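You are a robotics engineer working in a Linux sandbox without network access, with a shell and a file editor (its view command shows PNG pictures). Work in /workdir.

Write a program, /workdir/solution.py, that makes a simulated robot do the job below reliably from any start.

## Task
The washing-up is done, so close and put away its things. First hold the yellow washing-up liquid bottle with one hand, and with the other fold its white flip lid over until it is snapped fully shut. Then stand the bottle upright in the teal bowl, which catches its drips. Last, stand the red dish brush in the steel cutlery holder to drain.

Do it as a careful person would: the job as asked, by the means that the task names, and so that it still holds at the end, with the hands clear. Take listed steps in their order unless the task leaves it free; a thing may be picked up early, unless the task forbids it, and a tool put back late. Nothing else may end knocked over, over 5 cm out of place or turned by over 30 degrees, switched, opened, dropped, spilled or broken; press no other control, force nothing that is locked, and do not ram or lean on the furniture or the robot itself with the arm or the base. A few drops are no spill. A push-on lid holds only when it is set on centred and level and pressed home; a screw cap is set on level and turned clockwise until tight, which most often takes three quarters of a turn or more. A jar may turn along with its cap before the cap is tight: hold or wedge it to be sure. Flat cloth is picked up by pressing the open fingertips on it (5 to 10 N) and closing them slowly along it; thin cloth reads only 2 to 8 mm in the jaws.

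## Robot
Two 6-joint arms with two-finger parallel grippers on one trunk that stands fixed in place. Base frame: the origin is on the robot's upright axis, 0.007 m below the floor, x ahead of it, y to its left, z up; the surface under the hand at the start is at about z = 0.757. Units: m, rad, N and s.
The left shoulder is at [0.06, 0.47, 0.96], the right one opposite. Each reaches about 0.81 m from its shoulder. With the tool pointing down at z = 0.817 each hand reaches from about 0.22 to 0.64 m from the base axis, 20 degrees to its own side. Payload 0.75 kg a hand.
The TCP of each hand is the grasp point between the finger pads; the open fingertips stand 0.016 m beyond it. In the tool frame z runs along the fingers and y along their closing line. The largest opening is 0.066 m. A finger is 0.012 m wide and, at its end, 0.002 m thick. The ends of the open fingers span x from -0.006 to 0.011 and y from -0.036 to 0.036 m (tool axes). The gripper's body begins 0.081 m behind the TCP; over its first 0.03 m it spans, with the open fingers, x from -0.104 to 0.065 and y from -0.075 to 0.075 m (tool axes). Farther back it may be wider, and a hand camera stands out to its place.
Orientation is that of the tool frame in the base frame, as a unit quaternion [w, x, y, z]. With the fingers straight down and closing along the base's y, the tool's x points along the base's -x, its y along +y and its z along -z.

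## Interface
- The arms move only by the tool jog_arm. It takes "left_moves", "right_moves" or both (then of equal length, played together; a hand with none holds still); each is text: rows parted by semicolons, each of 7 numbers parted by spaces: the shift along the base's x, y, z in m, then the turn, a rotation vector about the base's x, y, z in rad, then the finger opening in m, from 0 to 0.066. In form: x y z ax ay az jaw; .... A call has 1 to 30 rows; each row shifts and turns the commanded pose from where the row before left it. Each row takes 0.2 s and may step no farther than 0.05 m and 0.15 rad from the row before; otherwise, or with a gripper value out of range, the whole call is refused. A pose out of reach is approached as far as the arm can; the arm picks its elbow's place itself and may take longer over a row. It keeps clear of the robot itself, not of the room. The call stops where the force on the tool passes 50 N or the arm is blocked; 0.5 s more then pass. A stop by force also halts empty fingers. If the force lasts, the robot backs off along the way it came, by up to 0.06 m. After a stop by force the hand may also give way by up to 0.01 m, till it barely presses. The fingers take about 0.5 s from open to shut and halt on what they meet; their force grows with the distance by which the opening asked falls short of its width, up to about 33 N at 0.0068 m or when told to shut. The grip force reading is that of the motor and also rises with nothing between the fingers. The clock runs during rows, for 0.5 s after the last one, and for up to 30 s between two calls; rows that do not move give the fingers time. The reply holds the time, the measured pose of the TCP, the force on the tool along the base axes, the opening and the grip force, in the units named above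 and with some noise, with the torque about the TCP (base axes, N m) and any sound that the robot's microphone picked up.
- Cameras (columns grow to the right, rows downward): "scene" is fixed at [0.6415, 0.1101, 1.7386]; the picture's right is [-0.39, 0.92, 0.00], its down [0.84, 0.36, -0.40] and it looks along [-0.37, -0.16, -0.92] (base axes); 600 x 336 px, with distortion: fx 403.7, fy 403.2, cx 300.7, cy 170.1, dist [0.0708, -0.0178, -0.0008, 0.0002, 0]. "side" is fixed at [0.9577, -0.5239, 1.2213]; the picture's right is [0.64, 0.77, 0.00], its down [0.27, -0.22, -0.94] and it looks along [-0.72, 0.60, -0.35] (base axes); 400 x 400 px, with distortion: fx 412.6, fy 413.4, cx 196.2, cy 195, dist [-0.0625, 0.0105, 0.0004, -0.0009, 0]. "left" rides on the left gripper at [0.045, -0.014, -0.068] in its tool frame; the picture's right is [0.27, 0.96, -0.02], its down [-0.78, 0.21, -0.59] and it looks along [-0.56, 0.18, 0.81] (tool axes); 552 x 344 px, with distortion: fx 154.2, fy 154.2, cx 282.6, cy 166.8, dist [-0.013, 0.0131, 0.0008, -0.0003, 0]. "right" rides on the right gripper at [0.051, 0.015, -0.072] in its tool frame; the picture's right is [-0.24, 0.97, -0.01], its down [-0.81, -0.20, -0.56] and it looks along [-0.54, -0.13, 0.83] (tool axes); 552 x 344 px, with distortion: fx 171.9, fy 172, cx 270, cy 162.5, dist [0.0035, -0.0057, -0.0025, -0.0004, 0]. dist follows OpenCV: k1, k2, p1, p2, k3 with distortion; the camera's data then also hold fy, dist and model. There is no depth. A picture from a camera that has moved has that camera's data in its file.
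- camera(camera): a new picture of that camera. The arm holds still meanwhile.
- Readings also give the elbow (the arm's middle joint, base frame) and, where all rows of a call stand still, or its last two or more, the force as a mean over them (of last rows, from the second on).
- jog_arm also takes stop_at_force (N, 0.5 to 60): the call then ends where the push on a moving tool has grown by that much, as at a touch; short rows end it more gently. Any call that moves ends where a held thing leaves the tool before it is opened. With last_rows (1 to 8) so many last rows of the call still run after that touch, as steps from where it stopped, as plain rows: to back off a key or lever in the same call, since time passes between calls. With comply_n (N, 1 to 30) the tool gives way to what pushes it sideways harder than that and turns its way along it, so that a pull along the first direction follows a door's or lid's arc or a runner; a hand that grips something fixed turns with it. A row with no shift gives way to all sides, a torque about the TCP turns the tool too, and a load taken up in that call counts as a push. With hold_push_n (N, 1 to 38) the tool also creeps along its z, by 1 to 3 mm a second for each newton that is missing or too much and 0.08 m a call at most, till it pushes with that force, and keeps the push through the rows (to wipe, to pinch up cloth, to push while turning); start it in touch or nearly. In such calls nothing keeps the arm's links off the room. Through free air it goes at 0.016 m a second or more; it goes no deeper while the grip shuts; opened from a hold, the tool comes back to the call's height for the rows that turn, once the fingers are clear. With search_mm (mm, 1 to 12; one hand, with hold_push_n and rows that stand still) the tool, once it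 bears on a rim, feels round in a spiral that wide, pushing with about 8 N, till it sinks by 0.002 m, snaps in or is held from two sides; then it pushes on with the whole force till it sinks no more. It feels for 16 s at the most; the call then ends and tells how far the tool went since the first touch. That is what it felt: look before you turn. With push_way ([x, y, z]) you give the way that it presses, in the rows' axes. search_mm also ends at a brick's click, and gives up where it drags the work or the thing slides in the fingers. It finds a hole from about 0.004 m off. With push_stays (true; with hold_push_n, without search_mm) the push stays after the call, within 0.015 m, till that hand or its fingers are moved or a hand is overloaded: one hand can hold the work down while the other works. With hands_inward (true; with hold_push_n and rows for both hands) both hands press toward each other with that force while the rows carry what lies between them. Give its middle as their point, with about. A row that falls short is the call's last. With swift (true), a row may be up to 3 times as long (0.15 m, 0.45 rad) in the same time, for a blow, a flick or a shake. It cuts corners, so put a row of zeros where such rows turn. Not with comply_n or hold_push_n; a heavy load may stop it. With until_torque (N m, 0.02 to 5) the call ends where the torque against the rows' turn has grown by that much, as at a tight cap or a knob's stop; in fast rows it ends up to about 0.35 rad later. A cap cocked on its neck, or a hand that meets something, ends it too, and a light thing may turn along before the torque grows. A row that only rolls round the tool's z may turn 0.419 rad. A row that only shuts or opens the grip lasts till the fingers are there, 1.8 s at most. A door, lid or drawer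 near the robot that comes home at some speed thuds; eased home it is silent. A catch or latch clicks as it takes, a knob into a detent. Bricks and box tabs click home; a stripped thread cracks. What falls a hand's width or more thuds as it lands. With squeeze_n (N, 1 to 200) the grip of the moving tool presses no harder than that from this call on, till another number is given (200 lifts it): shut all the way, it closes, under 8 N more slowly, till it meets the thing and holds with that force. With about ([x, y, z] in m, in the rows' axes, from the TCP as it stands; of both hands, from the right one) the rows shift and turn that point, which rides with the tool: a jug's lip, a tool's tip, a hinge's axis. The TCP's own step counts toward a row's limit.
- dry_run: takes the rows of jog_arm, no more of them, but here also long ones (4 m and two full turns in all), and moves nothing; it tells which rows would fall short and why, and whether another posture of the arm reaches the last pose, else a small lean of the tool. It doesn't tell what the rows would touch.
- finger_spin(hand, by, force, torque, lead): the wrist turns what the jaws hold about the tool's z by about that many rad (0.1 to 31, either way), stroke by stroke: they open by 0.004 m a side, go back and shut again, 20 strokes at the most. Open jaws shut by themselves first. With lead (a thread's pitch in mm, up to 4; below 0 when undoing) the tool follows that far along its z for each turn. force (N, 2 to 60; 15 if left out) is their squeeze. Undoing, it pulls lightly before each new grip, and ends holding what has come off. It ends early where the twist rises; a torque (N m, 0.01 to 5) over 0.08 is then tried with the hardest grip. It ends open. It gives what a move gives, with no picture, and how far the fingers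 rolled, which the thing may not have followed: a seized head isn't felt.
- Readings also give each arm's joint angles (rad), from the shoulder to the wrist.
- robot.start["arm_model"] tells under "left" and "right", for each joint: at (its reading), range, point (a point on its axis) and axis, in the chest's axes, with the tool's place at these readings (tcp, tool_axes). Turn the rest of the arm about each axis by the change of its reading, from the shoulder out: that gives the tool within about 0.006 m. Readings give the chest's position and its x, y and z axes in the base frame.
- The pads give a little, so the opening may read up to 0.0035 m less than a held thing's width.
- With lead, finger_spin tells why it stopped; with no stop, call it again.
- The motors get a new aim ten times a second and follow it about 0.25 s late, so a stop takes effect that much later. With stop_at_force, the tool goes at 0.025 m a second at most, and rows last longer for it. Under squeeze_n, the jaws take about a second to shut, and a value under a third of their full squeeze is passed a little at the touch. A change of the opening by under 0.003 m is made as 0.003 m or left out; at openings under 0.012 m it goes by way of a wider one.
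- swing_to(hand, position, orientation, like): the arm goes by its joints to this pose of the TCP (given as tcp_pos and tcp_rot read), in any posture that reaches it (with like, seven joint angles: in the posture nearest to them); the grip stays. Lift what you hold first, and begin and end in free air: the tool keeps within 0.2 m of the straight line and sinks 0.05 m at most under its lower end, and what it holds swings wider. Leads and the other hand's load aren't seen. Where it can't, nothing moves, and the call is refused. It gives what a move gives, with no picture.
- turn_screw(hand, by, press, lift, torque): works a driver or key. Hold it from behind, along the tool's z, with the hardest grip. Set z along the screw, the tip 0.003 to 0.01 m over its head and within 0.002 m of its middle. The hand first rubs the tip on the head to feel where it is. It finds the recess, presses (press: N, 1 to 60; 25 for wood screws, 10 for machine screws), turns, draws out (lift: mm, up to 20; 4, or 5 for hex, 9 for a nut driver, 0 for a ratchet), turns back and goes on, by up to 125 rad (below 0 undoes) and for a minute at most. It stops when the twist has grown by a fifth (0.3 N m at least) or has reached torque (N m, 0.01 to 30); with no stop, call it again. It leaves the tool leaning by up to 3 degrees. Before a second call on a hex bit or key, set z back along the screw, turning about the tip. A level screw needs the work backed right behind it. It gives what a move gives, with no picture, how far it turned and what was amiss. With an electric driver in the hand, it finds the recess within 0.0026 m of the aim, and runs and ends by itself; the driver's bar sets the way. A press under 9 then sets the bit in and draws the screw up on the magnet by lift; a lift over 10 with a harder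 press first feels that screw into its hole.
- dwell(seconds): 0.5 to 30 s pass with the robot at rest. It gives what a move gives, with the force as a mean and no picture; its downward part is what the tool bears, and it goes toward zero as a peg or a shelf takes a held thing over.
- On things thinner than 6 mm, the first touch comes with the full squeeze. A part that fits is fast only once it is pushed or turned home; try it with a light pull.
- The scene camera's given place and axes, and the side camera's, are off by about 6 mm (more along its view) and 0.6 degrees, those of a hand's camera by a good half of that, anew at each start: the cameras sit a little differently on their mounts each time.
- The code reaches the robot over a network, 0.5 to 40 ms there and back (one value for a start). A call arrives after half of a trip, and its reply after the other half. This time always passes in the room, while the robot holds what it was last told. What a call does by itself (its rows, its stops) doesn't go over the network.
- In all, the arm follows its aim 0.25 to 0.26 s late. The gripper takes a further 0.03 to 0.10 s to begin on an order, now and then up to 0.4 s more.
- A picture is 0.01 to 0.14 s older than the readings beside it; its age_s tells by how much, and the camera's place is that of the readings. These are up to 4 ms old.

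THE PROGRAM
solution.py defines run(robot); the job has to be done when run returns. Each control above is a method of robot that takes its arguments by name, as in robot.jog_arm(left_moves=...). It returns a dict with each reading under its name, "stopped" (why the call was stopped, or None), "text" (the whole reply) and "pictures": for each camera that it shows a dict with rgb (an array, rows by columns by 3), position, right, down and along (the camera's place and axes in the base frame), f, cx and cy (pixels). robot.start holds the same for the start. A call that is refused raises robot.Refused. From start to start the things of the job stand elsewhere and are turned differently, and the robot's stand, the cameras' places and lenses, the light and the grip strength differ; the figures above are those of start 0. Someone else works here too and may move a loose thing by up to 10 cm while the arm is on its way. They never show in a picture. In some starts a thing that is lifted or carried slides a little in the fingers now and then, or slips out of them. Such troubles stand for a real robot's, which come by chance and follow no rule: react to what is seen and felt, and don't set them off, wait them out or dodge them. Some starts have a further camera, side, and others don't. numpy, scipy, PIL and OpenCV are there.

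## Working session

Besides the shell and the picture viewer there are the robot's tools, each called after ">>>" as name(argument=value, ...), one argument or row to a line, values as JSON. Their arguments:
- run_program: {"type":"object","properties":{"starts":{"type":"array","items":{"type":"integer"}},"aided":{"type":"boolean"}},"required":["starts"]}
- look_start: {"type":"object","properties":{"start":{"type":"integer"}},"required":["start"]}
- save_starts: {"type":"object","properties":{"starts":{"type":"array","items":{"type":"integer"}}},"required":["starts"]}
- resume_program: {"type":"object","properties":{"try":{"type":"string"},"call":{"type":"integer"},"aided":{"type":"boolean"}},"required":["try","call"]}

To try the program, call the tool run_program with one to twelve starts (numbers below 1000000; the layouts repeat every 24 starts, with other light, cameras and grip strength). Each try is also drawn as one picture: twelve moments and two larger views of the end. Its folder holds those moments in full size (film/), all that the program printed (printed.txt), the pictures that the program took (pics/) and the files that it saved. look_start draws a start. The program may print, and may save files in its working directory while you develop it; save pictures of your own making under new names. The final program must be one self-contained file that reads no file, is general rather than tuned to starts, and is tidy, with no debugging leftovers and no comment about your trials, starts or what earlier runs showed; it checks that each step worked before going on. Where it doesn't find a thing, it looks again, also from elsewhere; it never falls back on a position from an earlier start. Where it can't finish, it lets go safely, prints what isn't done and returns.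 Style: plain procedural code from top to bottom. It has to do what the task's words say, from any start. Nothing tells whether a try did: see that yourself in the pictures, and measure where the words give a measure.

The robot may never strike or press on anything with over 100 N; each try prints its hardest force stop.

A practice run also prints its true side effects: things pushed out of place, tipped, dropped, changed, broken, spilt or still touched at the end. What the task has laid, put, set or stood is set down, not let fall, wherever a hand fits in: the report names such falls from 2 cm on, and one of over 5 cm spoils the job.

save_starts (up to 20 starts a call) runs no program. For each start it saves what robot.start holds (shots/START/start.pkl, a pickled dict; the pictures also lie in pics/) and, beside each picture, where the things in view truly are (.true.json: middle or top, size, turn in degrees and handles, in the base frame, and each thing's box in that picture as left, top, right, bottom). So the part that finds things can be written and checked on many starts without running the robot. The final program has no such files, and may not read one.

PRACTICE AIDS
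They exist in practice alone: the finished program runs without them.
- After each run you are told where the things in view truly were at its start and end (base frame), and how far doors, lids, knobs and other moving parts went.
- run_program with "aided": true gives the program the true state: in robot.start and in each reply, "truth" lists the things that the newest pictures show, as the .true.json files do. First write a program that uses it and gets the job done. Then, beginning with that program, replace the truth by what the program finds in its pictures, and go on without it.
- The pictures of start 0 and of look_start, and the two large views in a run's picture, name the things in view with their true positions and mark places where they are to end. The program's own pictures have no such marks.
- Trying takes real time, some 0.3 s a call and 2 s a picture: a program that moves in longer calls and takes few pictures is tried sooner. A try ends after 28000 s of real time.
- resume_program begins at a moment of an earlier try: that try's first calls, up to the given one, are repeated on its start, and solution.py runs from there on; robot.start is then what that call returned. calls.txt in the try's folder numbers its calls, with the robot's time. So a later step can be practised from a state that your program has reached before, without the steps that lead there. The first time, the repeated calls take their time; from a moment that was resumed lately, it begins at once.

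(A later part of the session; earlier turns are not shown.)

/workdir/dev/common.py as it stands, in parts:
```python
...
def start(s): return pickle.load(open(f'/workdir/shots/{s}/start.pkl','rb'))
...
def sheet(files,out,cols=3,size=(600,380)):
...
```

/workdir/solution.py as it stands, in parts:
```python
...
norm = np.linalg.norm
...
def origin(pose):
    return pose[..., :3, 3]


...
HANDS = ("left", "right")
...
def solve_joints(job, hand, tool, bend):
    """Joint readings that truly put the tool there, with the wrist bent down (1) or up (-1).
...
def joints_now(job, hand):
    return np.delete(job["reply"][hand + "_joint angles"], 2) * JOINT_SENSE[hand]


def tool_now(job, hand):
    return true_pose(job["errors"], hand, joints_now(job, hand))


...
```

>>> run_program(
  starts=[0,1,4,5,6,8,9,10,11,12,13,15],
  aided=true,
)

```text
start 0: the program ran to its end; ended at 61 s after 50 calls; force stops 0; side effects: none; picture: runs/008_start0/film.png
truly, at the start (base frame, m): washing-up liquid bottle middle [0.406, -0.101, 0.847], turned -9.0 degrees; flip lid middle [0.439, -0.106, 0.947], turned to 144.8 degrees (shut 0.0, open 150.0); bowl top [0.485, 0.163, 0.764], turned 56.0 degrees; dish brush middle [0.284, -0.151, 0.777], turned 84.0 degrees; spoon holder top [0.433, -0.244, 0.761], turned 35.0 degrees; steel spoon holder middle [0.433, -0.244, 0.815], turned 35.0 degrees; flask cup middle [0.578, -0.399, 0.989], turned -92.0 degrees; teal bowl middle [0.485, 0.163, 0.795], turned 56.0 degrees; vacuum flask middle [0.578, -0.399, 0.884], turned -92.0 degrees; big wash pot middle [0.383, -0.488, 0.82], turned -135.0 degrees; steel wok turner middle [0.479, -0.503, 0.858], turned 170.0 degrees
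truly, at the end (base frame, m): washing-up liquid bottle middle [0.406, -0.101, 0.847], turned -9.0 degrees; flip lid middle [0.439, -0.106, 0.947], turned to 144.8 degrees (shut 0.0, open 150.0); bowl top [0.485, 0.163, 0.764], turned 56.0 degrees; dish brush middle [0.284, -0.151, 0.777], turned 84.0 degrees; spoon holder top [0.433, -0.244, 0.761], turned 35.0 degrees; steel spoon holder middle [0.433, -0.244, 0.815], turned 35.0 degrees; big wash pot middle [0.383, -0.488, 0.82], turned -135.0 degrees; teal bowl middle [0.485, 0.163, 0.795], turned 56.0 degrees
truly, parts that move: flip lid turns from 0 (shut) to 150 (open) degrees: 144.8 at the start, 144.8 to 144.8 on the way, 144.8 at the end; soap dispenser pump slides from 0 (shut) to 13 (open) mm: -0 at the start, -0 to -0 on the way, -0 at the end; blue tap lever turns from 0 (shut) to 90 (open) degrees: 0 at the start, 0 to 0 on the way, 0 at the end

start 1: the program ran to its end; ended at 61 s after 50 calls; force stops 0; side effects: none; picture: runs/008_start1/film.png
truly, at the start (base frame, m): washing-up liquid bottle middle [0.44, 0.005, 0.84], turned 132.0 degrees; flip lid middle [0.418, 0.03, 0.938], turned to 150.0 degrees (shut 0.0, open 150.0); bowl top [0.414, 0.249, 0.757], turned -64.0 degrees; dish brush middle [0.25, 0.018, 0.769], turned 87.0 degrees; spoon holder top [0.396, -0.11, 0.754], turned 7.0 degrees; flask cup middle [0.599, 0.322, 0.982], turned 161.0 degrees; teal bowl middle [0.414, 0.249, 0.787], turned -64.0 degrees; steel spoon holder middle [0.396, -0.11, 0.807], turned 7.0 degrees; vacuum flask middle [0.599, 0.322, 0.876], turned 161.0 degrees; steel wok turner middle [0.479, -0.373, 0.851], turned -166.0 degrees; big wash pot middle [0.386, -0.397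, 0.813], turned -112.0 degrees
truly, at the end (base frame, m): washing-up liquid bottle middle [0.44, 0.005, 0.84], turned 132.0 degrees; flip lid middle [0.418, 0.03, 0.938], turned to 150.0 degrees (shut 0.0, open 150.0); bowl top [0.414, 0.249, 0.757], turned -64.0 degrees; dish brush middle [0.25, 0.018, 0.769], turned 87.0 degrees; spoon holder top [0.396, -0.11, 0.754], turned 7.0 degrees; teal bowl middle [0.414, 0.249, 0.787], turned -64.0 degrees; big wash pot middle [0.386, -0.397, 0.813], turned -112.0 degrees; steel spoon holder middle [0.396, -0.11, 0.807], turned 7.0 degrees; steel wok turner middle [0.479, -0.373, 0.851], turned -166.0 degrees
truly, parts that move: flip lid turns from 0 (shut) to 150 (open) degrees: 150 at the start, 150 to 150 on the way, 150 at the end; blue tap lever turns from 0 (shut) to 90 (open) degrees: 0 at the start, 0 to 0 on the way, 0 at the end

start 4: the program ran to its end; ended at 61 s after 50 calls; force stops 0; side effects: none; picture: runs/008_start4/film.png
truly, at the start (base frame, m): washing-up liquid bottle middle [0.476, -0.044, 0.833], turned -68.0 degrees; flip lid middle [0.488, -0.075, 0.933], turned to 145.4 degrees (shut 0.0, open 150.0); bowl top [0.378, 0.218, 0.75], turned -44.0 degrees; dish brush middle [0.275, -0.101, 0.763], turned -83.0 degrees; spoon holder top [0.405, -0.181, 0.747], turned -170.0 degrees; steel spoon holder middle [0.405, -0.181, 0.801], turned -170.0 degrees; soap dispenser pump middle [0.589, -0.334, 0.901], slid to -0.0 (shut 0.0, open 0.013); teal bowl middle [0.378, 0.218, 0.78], turned -44.0 degrees; soap dispenser middle [0.598, -0.33, 0.812], turned 26.0 degrees; big wash pot middle [0.4, -0.488, 0.806], turned -140.0 degrees; steel wok turner middle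 [0.494, -0.511, 0.844], turned 165.0 degrees; blue scouring sponge middle [0.614, -0.17, 0.753]
truly, at the end (base frame, m): washing-up liquid bottle middle [0.476, -0.044, 0.833], turned -68.0 degrees; flip lid middle [0.488, -0.075, 0.933], turned to 145.4 degrees (shut 0.0, open 150.0); bowl top [0.378, 0.218, 0.75], turned -44.0 degrees; dish brush middle [0.275, -0.101, 0.763], turned -83.0 degrees; spoon holder top [0.405, -0.181, 0.747], turned -170.0 degrees; teal bowl middle [0.378, 0.218, 0.78], turned -44.0 degrees; steel spoon holder middle [0.405, -0.181, 0.801], turned -170.0 degrees; big wash pot middle [0.4, -0.488, 0.806], turned -140.0 degrees
truly, parts that move: flip lid turns from 0 (shut) to 150 (open) degrees: 145.4 at the start, 145.4 to 145.4 on the way, 145.4 at the end; soap dispenser pump slides from 0 (shut) to 13 (open) mm: -0 at the start, -0 to -0 on the way, -0 at the end; blue tap lever turns from 0 (shut) to 90 (open) degrees: 0 at the start, 0 to 0 on the way, 0 at the end

start 5: the program ran to its end; ended at 61 s after 50 calls; force stops 0; side effects: none; picture: runs/008_start5/film.png
truly, at the start (base frame, m): washing-up liquid bottle middle [0.436, -0.006, 0.842], turned 153.0 degrees; flip lid middle [0.406, 0.009, 0.941], turned to 150.0 degrees (shut 0.0, open 150.0); bowl top [0.389, 0.165, 0.759], turned -149.0 degrees; dish brush middle [0.317, -0.169, 0.772], turned 80.0 degrees; spoon holder top [0.551, -0.167, 0.756], turned -10.0 degrees; teal bowl middle [0.389, 0.165, 0.79], turned -149.0 degrees; steel spoon holder middle [0.551, -0.167, 0.81], turned -10.0 degrees; steel wok turner middle [0.575, -0.373, 0.853], turned -144.0 degrees; big wash pot middle [0.497, -0.43, 0.815],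 turned -90.0 degrees
truly, at the end (base frame, m): washing-up liquid bottle middle [0.436, -0.006, 0.842], turned 153.0 degrees; flip lid middle [0.406, 0.009, 0.941], turned to 150.0 degrees (shut 0.0, open 150.0); bowl top [0.389, 0.165, 0.759], turned -149.0 degrees; dish brush middle [0.317, -0.169, 0.772], turned 80.0 degrees; spoon holder top [0.551, -0.167, 0.756], turned -10.0 degrees; teal bowl middle [0.389, 0.165, 0.79], turned -149.0 degrees
truly, parts that move: flip lid turns from 0 (shut) to 150 (open) degrees: 150 at the start, 150 to 150 on the way, 150 at the end

start 6: the program ran to its end; ended at 62 s after 50 calls; force stops 0; side effects: none; picture: runs/008_start6/film.png
truly, at the start (base frame, m): washing-up liquid bottle middle [0.493, -0.17, 0.837], turned 150.0 degrees; flip lid middle [0.464, -0.153, 0.936], turned to 150.0 degrees (shut 0.0, open 150.0); bowl top [0.418, -0.008, 0.754], turned 90.0 degrees; dish brush middle [0.29, -0.092, 0.767], turned 85.0 degrees; spoon holder top [0.416, -0.333, 0.751], turned 41.0 degrees; steel spoon holder middle [0.416, -0.333, 0.805], turned 41.0 degrees; flask cup middle [0.596, -0.458, 0.979], turned 33.0 degrees; teal bowl middle [0.418, -0.008, 0.785], turned 90.0 degrees; vacuum flask middle [0.596, -0.458, 0.874], turned 33.0 degrees; big wash pot middle [0.375, -0.556, 0.81], turned -143.0 degrees; steel wok turner middle [0.468, -0.583, 0.848], turned 163.0 degrees; blue scouring sponge middle [0.626, -0.273, 0.757]; blue tap lever middle [0.334, -0.7, 1.199], turned to 0.0 degrees (shut 0.0, open 90.0)
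truly, at the end (base frame, m): washing-up liquid bottle middle [0.493, -0.17, 0.837], turned 150.0 degrees; flip lid middle [0.464, -0.153, 0.936], turned to 150.0 degrees (shut 0.0, open 150.0); bowl top [0.418, -0.008, 0.754], turned 90.0 degrees; dish brush middle [0.29, -0.092, 0.767], turned 85.0 degrees; spoon holder top [0.416, -0.333, 0.751], turned 41.0 degrees; steel spoon holder middle [0.416, -0.333, 0.805], turned 41.0 degrees
truly, parts that move: flip lid turns from 0 (shut) to 150 (open) degrees: 150 at the start, 150 to 150 on the way, 150 at the end; blue tap lever turns from 0 (shut) to 90 (open) degrees: 0 at the start, 0 to 0 on the way, 0 at the end

start 8: the program ran to its end; ended at 62 s after 50 calls; force stops 0; side effects: none; picture: runs/008_start8/film.png
truly, at the start (base frame, m): washing-up liquid bottle middle [0.414, 0.101, 0.845], turned -62.0 degrees; flip lid middle [0.43, 0.073, 0.946], turned to 140.5 degrees (shut 0.0, open 150.0); bowl top [0.337, 0.316, 0.762], turned -79.0 degrees; dish brush middle [0.247, 0.044, 0.774], turned -94.0 degrees; spoon holder top [0.464, 0.003, 0.759], turned 4.0 degrees; steel spoon holder middle [0.464, 0.003, 0.812], turned 4.0 degrees; teal bowl middle [0.337, 0.316, 0.792], turned -79.0 degrees
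truly, at the end (base frame, m): washing-up liquid bottle middle [0.414, 0.101, 0.845], turned -62.0 degrees; flip lid middle [0.43, 0.073, 0.946], turned to 140.5 degrees (shut 0.0, open 150.0); bowl top [0.337, 0.316, 0.762], turned -79.0 degrees; dish brush middle [0.247, 0.044, 0.774], turned -94.0 degrees; spoon holder top [0.464, 0.003, 0.759], turned 4.0 degrees; teal bowl middle [0.337, 0.316, 0.792], turned -79.0 degrees; big wash pot middle [0.407, -0.483, 0.818], turned -124.0 degrees
truly, parts that move: flip lid turns from 0 (shut) to 150 (open) degrees: 140.5 at the start, 140.5 to 140.5 on the way, 140.5 at the end; blue tap lever turns from 0 (shut) to 90 (open) degrees: 0 at the start, 0 to 0 on the way, 0 at the end

start 9: the program ran to its end; ended at 62 s after 50 calls; force stops 0; side effects: none; picture: runs/008_start9/film.png
truly, at the start (base frame, m): washing-up liquid bottle middle [0.486, 0.078, 0.84], turned -82.0 degrees; flip lid middle [0.491, 0.044, 0.939], turned to 150.0 degrees (shut 0.0, open 150.0); bowl top [0.495, 0.263, 0.757], turned 71.0 degrees; dish brush middle [0.319, -0.076, 0.77], turned 38.0 degrees; spoon holder top [0.508, -0.15, 0.754], turned -62.0 degrees; steel spoon holder middle [0.508, -0.15, 0.808], turned -62.0 degrees; teal bowl middle [0.495, 0.263, 0.787], turned 71.0 degrees
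truly, at the end (base frame, m): washing-up liquid bottle middle [0.486, 0.078, 0.84], turned -82.0 degrees; flip lid middle [0.491, 0.044, 0.939], turned to 150.0 degrees (shut 0.0, open 150.0); bowl top [0.495, 0.263, 0.757], turned 71.0 degrees; dish brush middle [0.319, -0.076, 0.77], turned 38.0 degrees; spoon holder top [0.508, -0.15, 0.754], turned -62.0 degrees; blue tap lever middle [0.363, -0.633, 1.202], turned to 0.0 degrees (shut 0.0, open 90.0); teal bowl middle [0.495, 0.263, 0.787], turned 71.0 degrees
truly, parts that move: flip lid turns from 0 (shut) to 150 (open) degrees: 150 at the start, 150 to 150 on the way, 150 at the end; blue tap lever turns from 0 (shut) to 90 (open) degrees: 0 at the start, 0 to 0 on the way, 0 at the end; soap dispenser pump slides from 0 (shut) to 13 (open) mm: -0 at the start, -0 to -0 on the way, -0 at the end

start 10: the program ran to its end; ended at 62 s after 50 calls; force stops 0; side effects: none; picture: runs/008_start10/film.png
truly, at the start (base frame, m): washing-up liquid bottle middle [0.453, -0.105, 0.842], turned 75.0 degrees; flip lid middle [0.461, -0.072, 0.941], turned to 150.0 degrees (shut 0.0, open 150.0); bowl top [0.474, 0.14, 0.759], turned -86.0 degrees; dish brush middle [0.231, -0.103, 0.772], turned -83.0 degrees; spoon holder top [0.429, -0.212, 0.756], turned 22.0 degrees; teal bowl middle [0.474, 0.14, 0.79], turned -86.0 degrees; steel spoon holder middle [0.429, -0.212, 0.81], turned 22.0 degrees
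truly, at the end (base frame, m): washing-up liquid bottle middle [0.453, -0.105, 0.842], turned 75.0 degrees; flip lid middle [0.461, -0.072, 0.941], turned to 150.0 degrees (shut 0.0, open 150.0); bowl top [0.474, 0.14, 0.759], turned -86.0 degrees; dish brush middle [0.231, -0.103, 0.772], turned -83.0 degrees; spoon holder top [0.429, -0.212, 0.756], turned 22.0 degrees; steel spoon holder middle [0.429, -0.212, 0.81], turned 22.0 degrees
truly, parts that move: flip lid turns from 0 (shut) to 150 (open) degrees: 150 at the start, 150 to 150 on the way, 150 at the end

start 11: the program ran to its end; ended at 62 s after 50 calls; force stops 0; side effects: none; picture: runs/008_start11/film.png
truly, at the start (base frame, m): washing-up liquid bottle middle [0.447, 0.063, 0.838], turned 42.0 degrees; flip lid middle [0.471, 0.084, 0.939], turned to 139.9 degrees (shut 0.0, open 150.0); bowl top [0.332, 0.255, 0.755], turned 99.0 degrees; dish brush middle [0.383, -0.105, 0.768], turned -178.0 degrees; spoon holder top [0.418, -0.207, 0.752], turned 116.0 degrees; teal bowl middle [0.332, 0.255, 0.785], turned 99.0 degrees; steel spoon holder middle [0.418, -0.207, 0.806], turned 116.0 degrees; soap dispenser pump middle [0.587, -0.35, 0.906], slid to -0.0 (shut 0.0, open 0.013)
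truly, at the end (base frame, m): washing-up liquid bottle middle [0.447, 0.063, 0.838], turned 42.0 degrees; flip lid middle [0.471, 0.084, 0.939], turned to 139.9 degrees (shut 0.0, open 150.0); bowl top [0.332, 0.255, 0.755], turned 99.0 degrees; dish brush middle [0.383, -0.105, 0.768], turned -178.0 degrees; spoon holder top [0.418, -0.207, 0.752], turned 116.0 degrees; teal bowl middle [0.332, 0.255, 0.785], turned 99.0 degrees; steel spoon holder middle [0.418, -0.207, 0.806], turned 116.0 degrees
truly, parts that move: flip lid turns from 0 (shut) to 150 (open) degrees: 139.9 at the start, 139.9 to 139.9 on the way, 139.9 at the end; soap dispenser pump slides from 0 (shut) to 13 (open) mm: -0 at the start, -0 to -0 on the way, -0 at the end

start 12: the program ran to its end; ended at 61 s after 50 calls; force stops 0; side effects: none; picture: runs/008_start12/film.png
truly, at the start (base frame, m): washing-up liquid bottle middle [0.49, 0.015, 0.837], turned -156.0 degrees; flip lid middle [0.46, 0.002, 0.938], turned to 140.6 degrees (shut 0.0, open 150.0); bowl top [0.673, 0.133, 0.754], turned -159.0 degrees; dish brush middle [0.37, -0.12, 0.767], turned -93.0 degrees; spoon holder top [0.548, -0.178, 0.751], turned 44.0 degrees; steel spoon holder middle [0.548, -0.178, 0.805], turned 44.0 degrees
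truly, at the end (base frame, m): washing-up liquid bottle middle [0.49, 0.015, 0.837], turned -156.0 degrees; flip lid middle [0.46, 0.002, 0.938], turned to 140.6 degrees (shut 0.0, open 150.0); bowl top [0.673, 0.133, 0.754], turned -159.0 degrees; dish brush middle [0.37, -0.12, 0.767], turned -93.0 degrees; spoon holder top [0.548, -0.178, 0.751], turned 44.0 degrees
truly, parts that move: flip lid turns from 0 (shut) to 150 (open) degrees: 140.6 at the start, 140.6 to 140.6 on the way, 140.6 at the end; blue tap lever turns from 0 (shut) to 90 (open) degrees: 0 at the start, 0 to 0 on the way, 0 at the end

start 13: the program ran to its end; ended at 62 s after 50 calls; force stops 0; side effects: none; picture: runs/008_start13/film.png
truly, at the start (base frame, m): washing-up liquid bottle middle [0.394, 0.148, 0.841], turned 168.0 degrees; flip lid middle [0.361, 0.154, 0.94], turned to 150.0 degrees (shut 0.0, open 150.0); bowl top [0.346, 0.301, 0.758], turned 117.0 degrees; dish brush middle [0.266, -0.073, 0.771], turned 99.0 degrees; spoon holder top [0.431, -0.094, 0.755], turned -164.0 degrees; steel spoon holder middle [0.431, -0.094, 0.809], turned -164.0 degrees; teal bowl middle [0.346, 0.301, 0.789], turned 117.0 degrees; flask cup middle [0.441, 0.545, 0.983], turned 56.0 degrees
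truly, at the end (base frame, m): washing-up liquid bottle middle [0.394, 0.148, 0.841], turned 168.0 degrees; flip lid middle [0.361, 0.154, 0.94], turned to 150.0 degrees (shut 0.0, open 150.0); bowl top [0.346, 0.301, 0.758], turned 117.0 degrees; dish brush middle [0.266, -0.073, 0.771], turned 99.0 degrees; spoon holder top [0.431, -0.094, 0.755], turned -164.0 degrees; teal bowl middle [0.346, 0.301, 0.789], turned 117.0 degrees; flask cup middle [0.441, 0.545, 0.983], turned 56.0 degrees; blue tap lever middle [0.363, -0.611, 1.203], turned to 0.0 degrees (shut 0.0, open 90.0); steel spoon holder middle [0.431, -0.094, 0.809], turned -164.0 degrees
truly, parts that move: flip lid turns from 0 (shut) to 150 (open) degrees: 150 at the start, 150 to 150 on the way, 150 at the end; blue tap lever turns from 0 (shut) to 90 (open) degrees: 0 at the start, 0 to 0 on the way, 0 at the end

start 15: the program ran to its end; ended at 61 s after 50 calls; force stops 0; side effects: none; picture: runs/008_start15/film.png
truly, at the start (base frame, m): washing-up liquid bottle middle [0.483, 0.036, 0.845], turned 133.0 degrees; flip lid middle [0.459, 0.06, 0.943], turned to 150.0 degrees (shut 0.0, open 150.0); bowl top [0.364, 0.153, 0.762], turned -21.0 degrees; dish brush middle [0.306, -0.04, 0.774], turned 52.0 degrees; spoon holder top [0.38, -0.238, 0.759], turned 127.0 degrees; steel spoon holder middle [0.38, -0.238, 0.812], turned 127.0 degrees; teal bowl middle [0.364, 0.153, 0.792], turned -21.0 degrees
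truly, at the end (base frame, m): washing-up liquid bottle middle [0.483, 0.036, 0.845], turned 133.0 degrees; flip lid middle [0.459, 0.06, 0.943], turned to 150.0 degrees (shut 0.0, open 150.0); bowl top [0.364, 0.153, 0.762], turned -21.0 degrees; dish brush middle [0.306, -0.04, 0.774], turned 52.0 degrees; spoon holder top [0.38, -0.238, 0.759], turned 127.0 degrees; steel spoon holder middle [0.38, -0.238, 0.812], turned 127.0 degrees; teal bowl middle [0.364, 0.153, 0.792], turned -21.0 degrees
truly, parts that move: flip lid turns from 0 (shut) to 150 (open) degrees: 150 at the start, 150 to 150 on the way, 150 at the end; soap dispenser pump slides from 0 (shut) to 13 (open) mm: -0 at the start, -0 to -0 on the way, -0 at the end
```

```bash
cd /workdir; python - <<'E'
import sys; sys.path.insert(0,'dev')
from common import *
from solution import *
np.set_printoptions(suppress=True,precision=2,linewidth=200)
m=0;Q=[]
for s in range(40):
    st=start(s); job=dict(reply=st,errors={h:np.zeros(15) for h in HANDS})
    for h in HANDS:
        T=tool_now(job,h); m=max(m,norm(origin(T)-st[h+'_tcp_pos'])); q,ok=solve_joints(job,h,T,1)
        if not np.allclose(q,joints_now(job,h),atol=1e-6): print(s,h,q,joints_now(job,h),origin(T))
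        Q.append(origin(T))
print(m,np.min(Q,0),np.max(Q,0))
for s in(0,1,4,5,6,8):
    L,F=pickle.load(open(f'runs/008_start{s}/log.pkl','rb'))
    if s==0: print('settle',np.degrees(np.abs([f[1] for f in F if f[0]=='settle']).max(0)))
    for h in HANDS:
        C=np.array([f[1] for f in F if f[0]==h]);M=np.array([f[2] for f in F if f[0]==h])
        lag=np.degrees(C-M)[1:]; d=np.degrees(np.diff(M,axis=0))
        up=np.nanmean(np.where(d>0.3,lag,np.nan),0); dn=np.nanmean(np.where(d<-0.3,lag,np.nan),0)
        print(s,h[0],'half',(up-dn)/2,'mid',(up+dn)/2,'sd',np.nanstd(np.where(d>0.3,lag,np.nan),0),'swing',np.degrees(C-M)[0])
E
```

```text
32 right [1.1  0.7  0.43 0.   2.03 1.1 ] [1.1  0.72 0.4  0.   2.04 1.1 ] [ 0.29 -0.02  1.08]
0.0008801875532983049 [ 0.26 -0.3   1.07] [0.4  0.47 1.18]
settle [0.23 0.23 0.   0.4  0.4  0.23 0.52]
0 l half [0.2  0.74 0.36 0.24 0.31 0.1 ] mid [ 0.07 -0.87 -0.31 -0.25 -0.25  0.04] sd [0.03 0.09 0.05 0.17 0.1  0.23] swing [ 0.21 -1.88  0.39 -0.28 -0.58  0.12]
0 r half [ 0.25  0.89  0.5   0.14  0.29 -0.05] mid [ 0.02 -0.79 -0.53  0.03 -0.06  0.17] sd [0.15 0.07 0.1  0.17 0.19 0.12] swing [-0.2  -1.77  0.23  0.15 -0.4   0.5 ]
1 l half [0.17 0.97 0.47 0.33 0.25 0.12] mid [-0.05 -0.93 -0.28 -0.08 -0.3  -0.07] sd [0.05 0.09 0.04 0.09 0.12 0.31] swing [ 0.15 -1.94  0.11 -0.1  -0.52  0.29]
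1 r half [0.25 0.75 0.35 0.39 0.39 0.28] mid [ 0.02 -0.86 -0.36  0.04 -0.2   0.07] sd [0.07 0.15 0.02 0.12 0.13 0.17] swing [-0.37 -1.89  0.34  0.32 -0.46  0.04]
4 l half [0.18 0.88 0.55 0.29 0.22 0.09] mid [ 0.01 -0.93 -0.32 -0.09 -0.22 -0.09] sd [0.13 0.06 0.14 0.21 0.32 0.26] swing [ 0.44 -1.94  0.51 -0.56 -0.69  0.58]
4 r half [0.17 0.88 0.41 0.32 0.17 0.13] mid [-0.05 -0.94 -0.31  0.05 -0.18  0.01] sd [0.13 0.14 0.28 0.09 0.13 0.03] swing [-0.26 -1.77 -0.    0.26 -0.4   0.22]
5 l half [0.1  0.87 0.67 0.18 0.2  0.  ] mid [-0.04 -0.87 -0.17  0.02 -0.29  0.02] sd [0.19 0.1  0.16 0.09 0.16 0.38] swing [ 0.32 -1.77  0.28 -0.28 -0.41  0.41]
5 r half [0.22 0.85 0.41 0.26 0.26 0.01] mid [ 0.01 -0.9  -0.27  0.03 -0.3   0.02] sd [0.12 0.17 0.11 0.09 0.13 0.08] swing [-0.2  -2.06  0.4   0.03 -0.8   0.22]
6 l half [0.19 0.95 0.54 0.34 0.24 0.15] mid [ 0.09 -0.9  -0.37 -0.14 -0.21 -0.02] sd [0.12 0.15 0.07 0.13 0.07 0.06] swing [ 0.15 -1.88  0.22  0.01 -0.41  0.18]
6 r half [0.22 0.87 0.39 0.27 0.26 0.2 ] mid [ 0.01 -0.95 -0.32  0.02 -0.24  0.07] sd [0.14 0.04 0.07 0.2  0.11 0.14] swing [-0.26 -1.89  0.11  0.26 -0.4   0.22]
8 l half [0.09 0.79 0.42 0.32 0.3  0.13] mid [-0.02 -0.88 -0.29 -0.16 -0.25  0.03] sd [0.09 0.09 0.11 0.07 0.2  0.03] swing [ 0.21 -1.65 -0.01 -0.16 -0.18  0.29]
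8 r half [0.21 0.9  0.48 0.17 0.23 0.13] mid [ 0.05 -0.91 -0.44  0.01 -0.1   0.08] sd [0.1  0.09 0.22 0.2  0.12 0.03] swing [-0.26 -1.77 -0.06  0.26 -0.17  0.33]
```

```bash
cd /workdir/dev; python - <<'E'
from common import *
f=sorted(glob.glob('../runs/008_start12/pics/*.png'))[4:]
sheet(f[:3]+f[3:5]+f[8:9],'../pics/a.png',3,(552,344))
E
```

```text
(no output)
```

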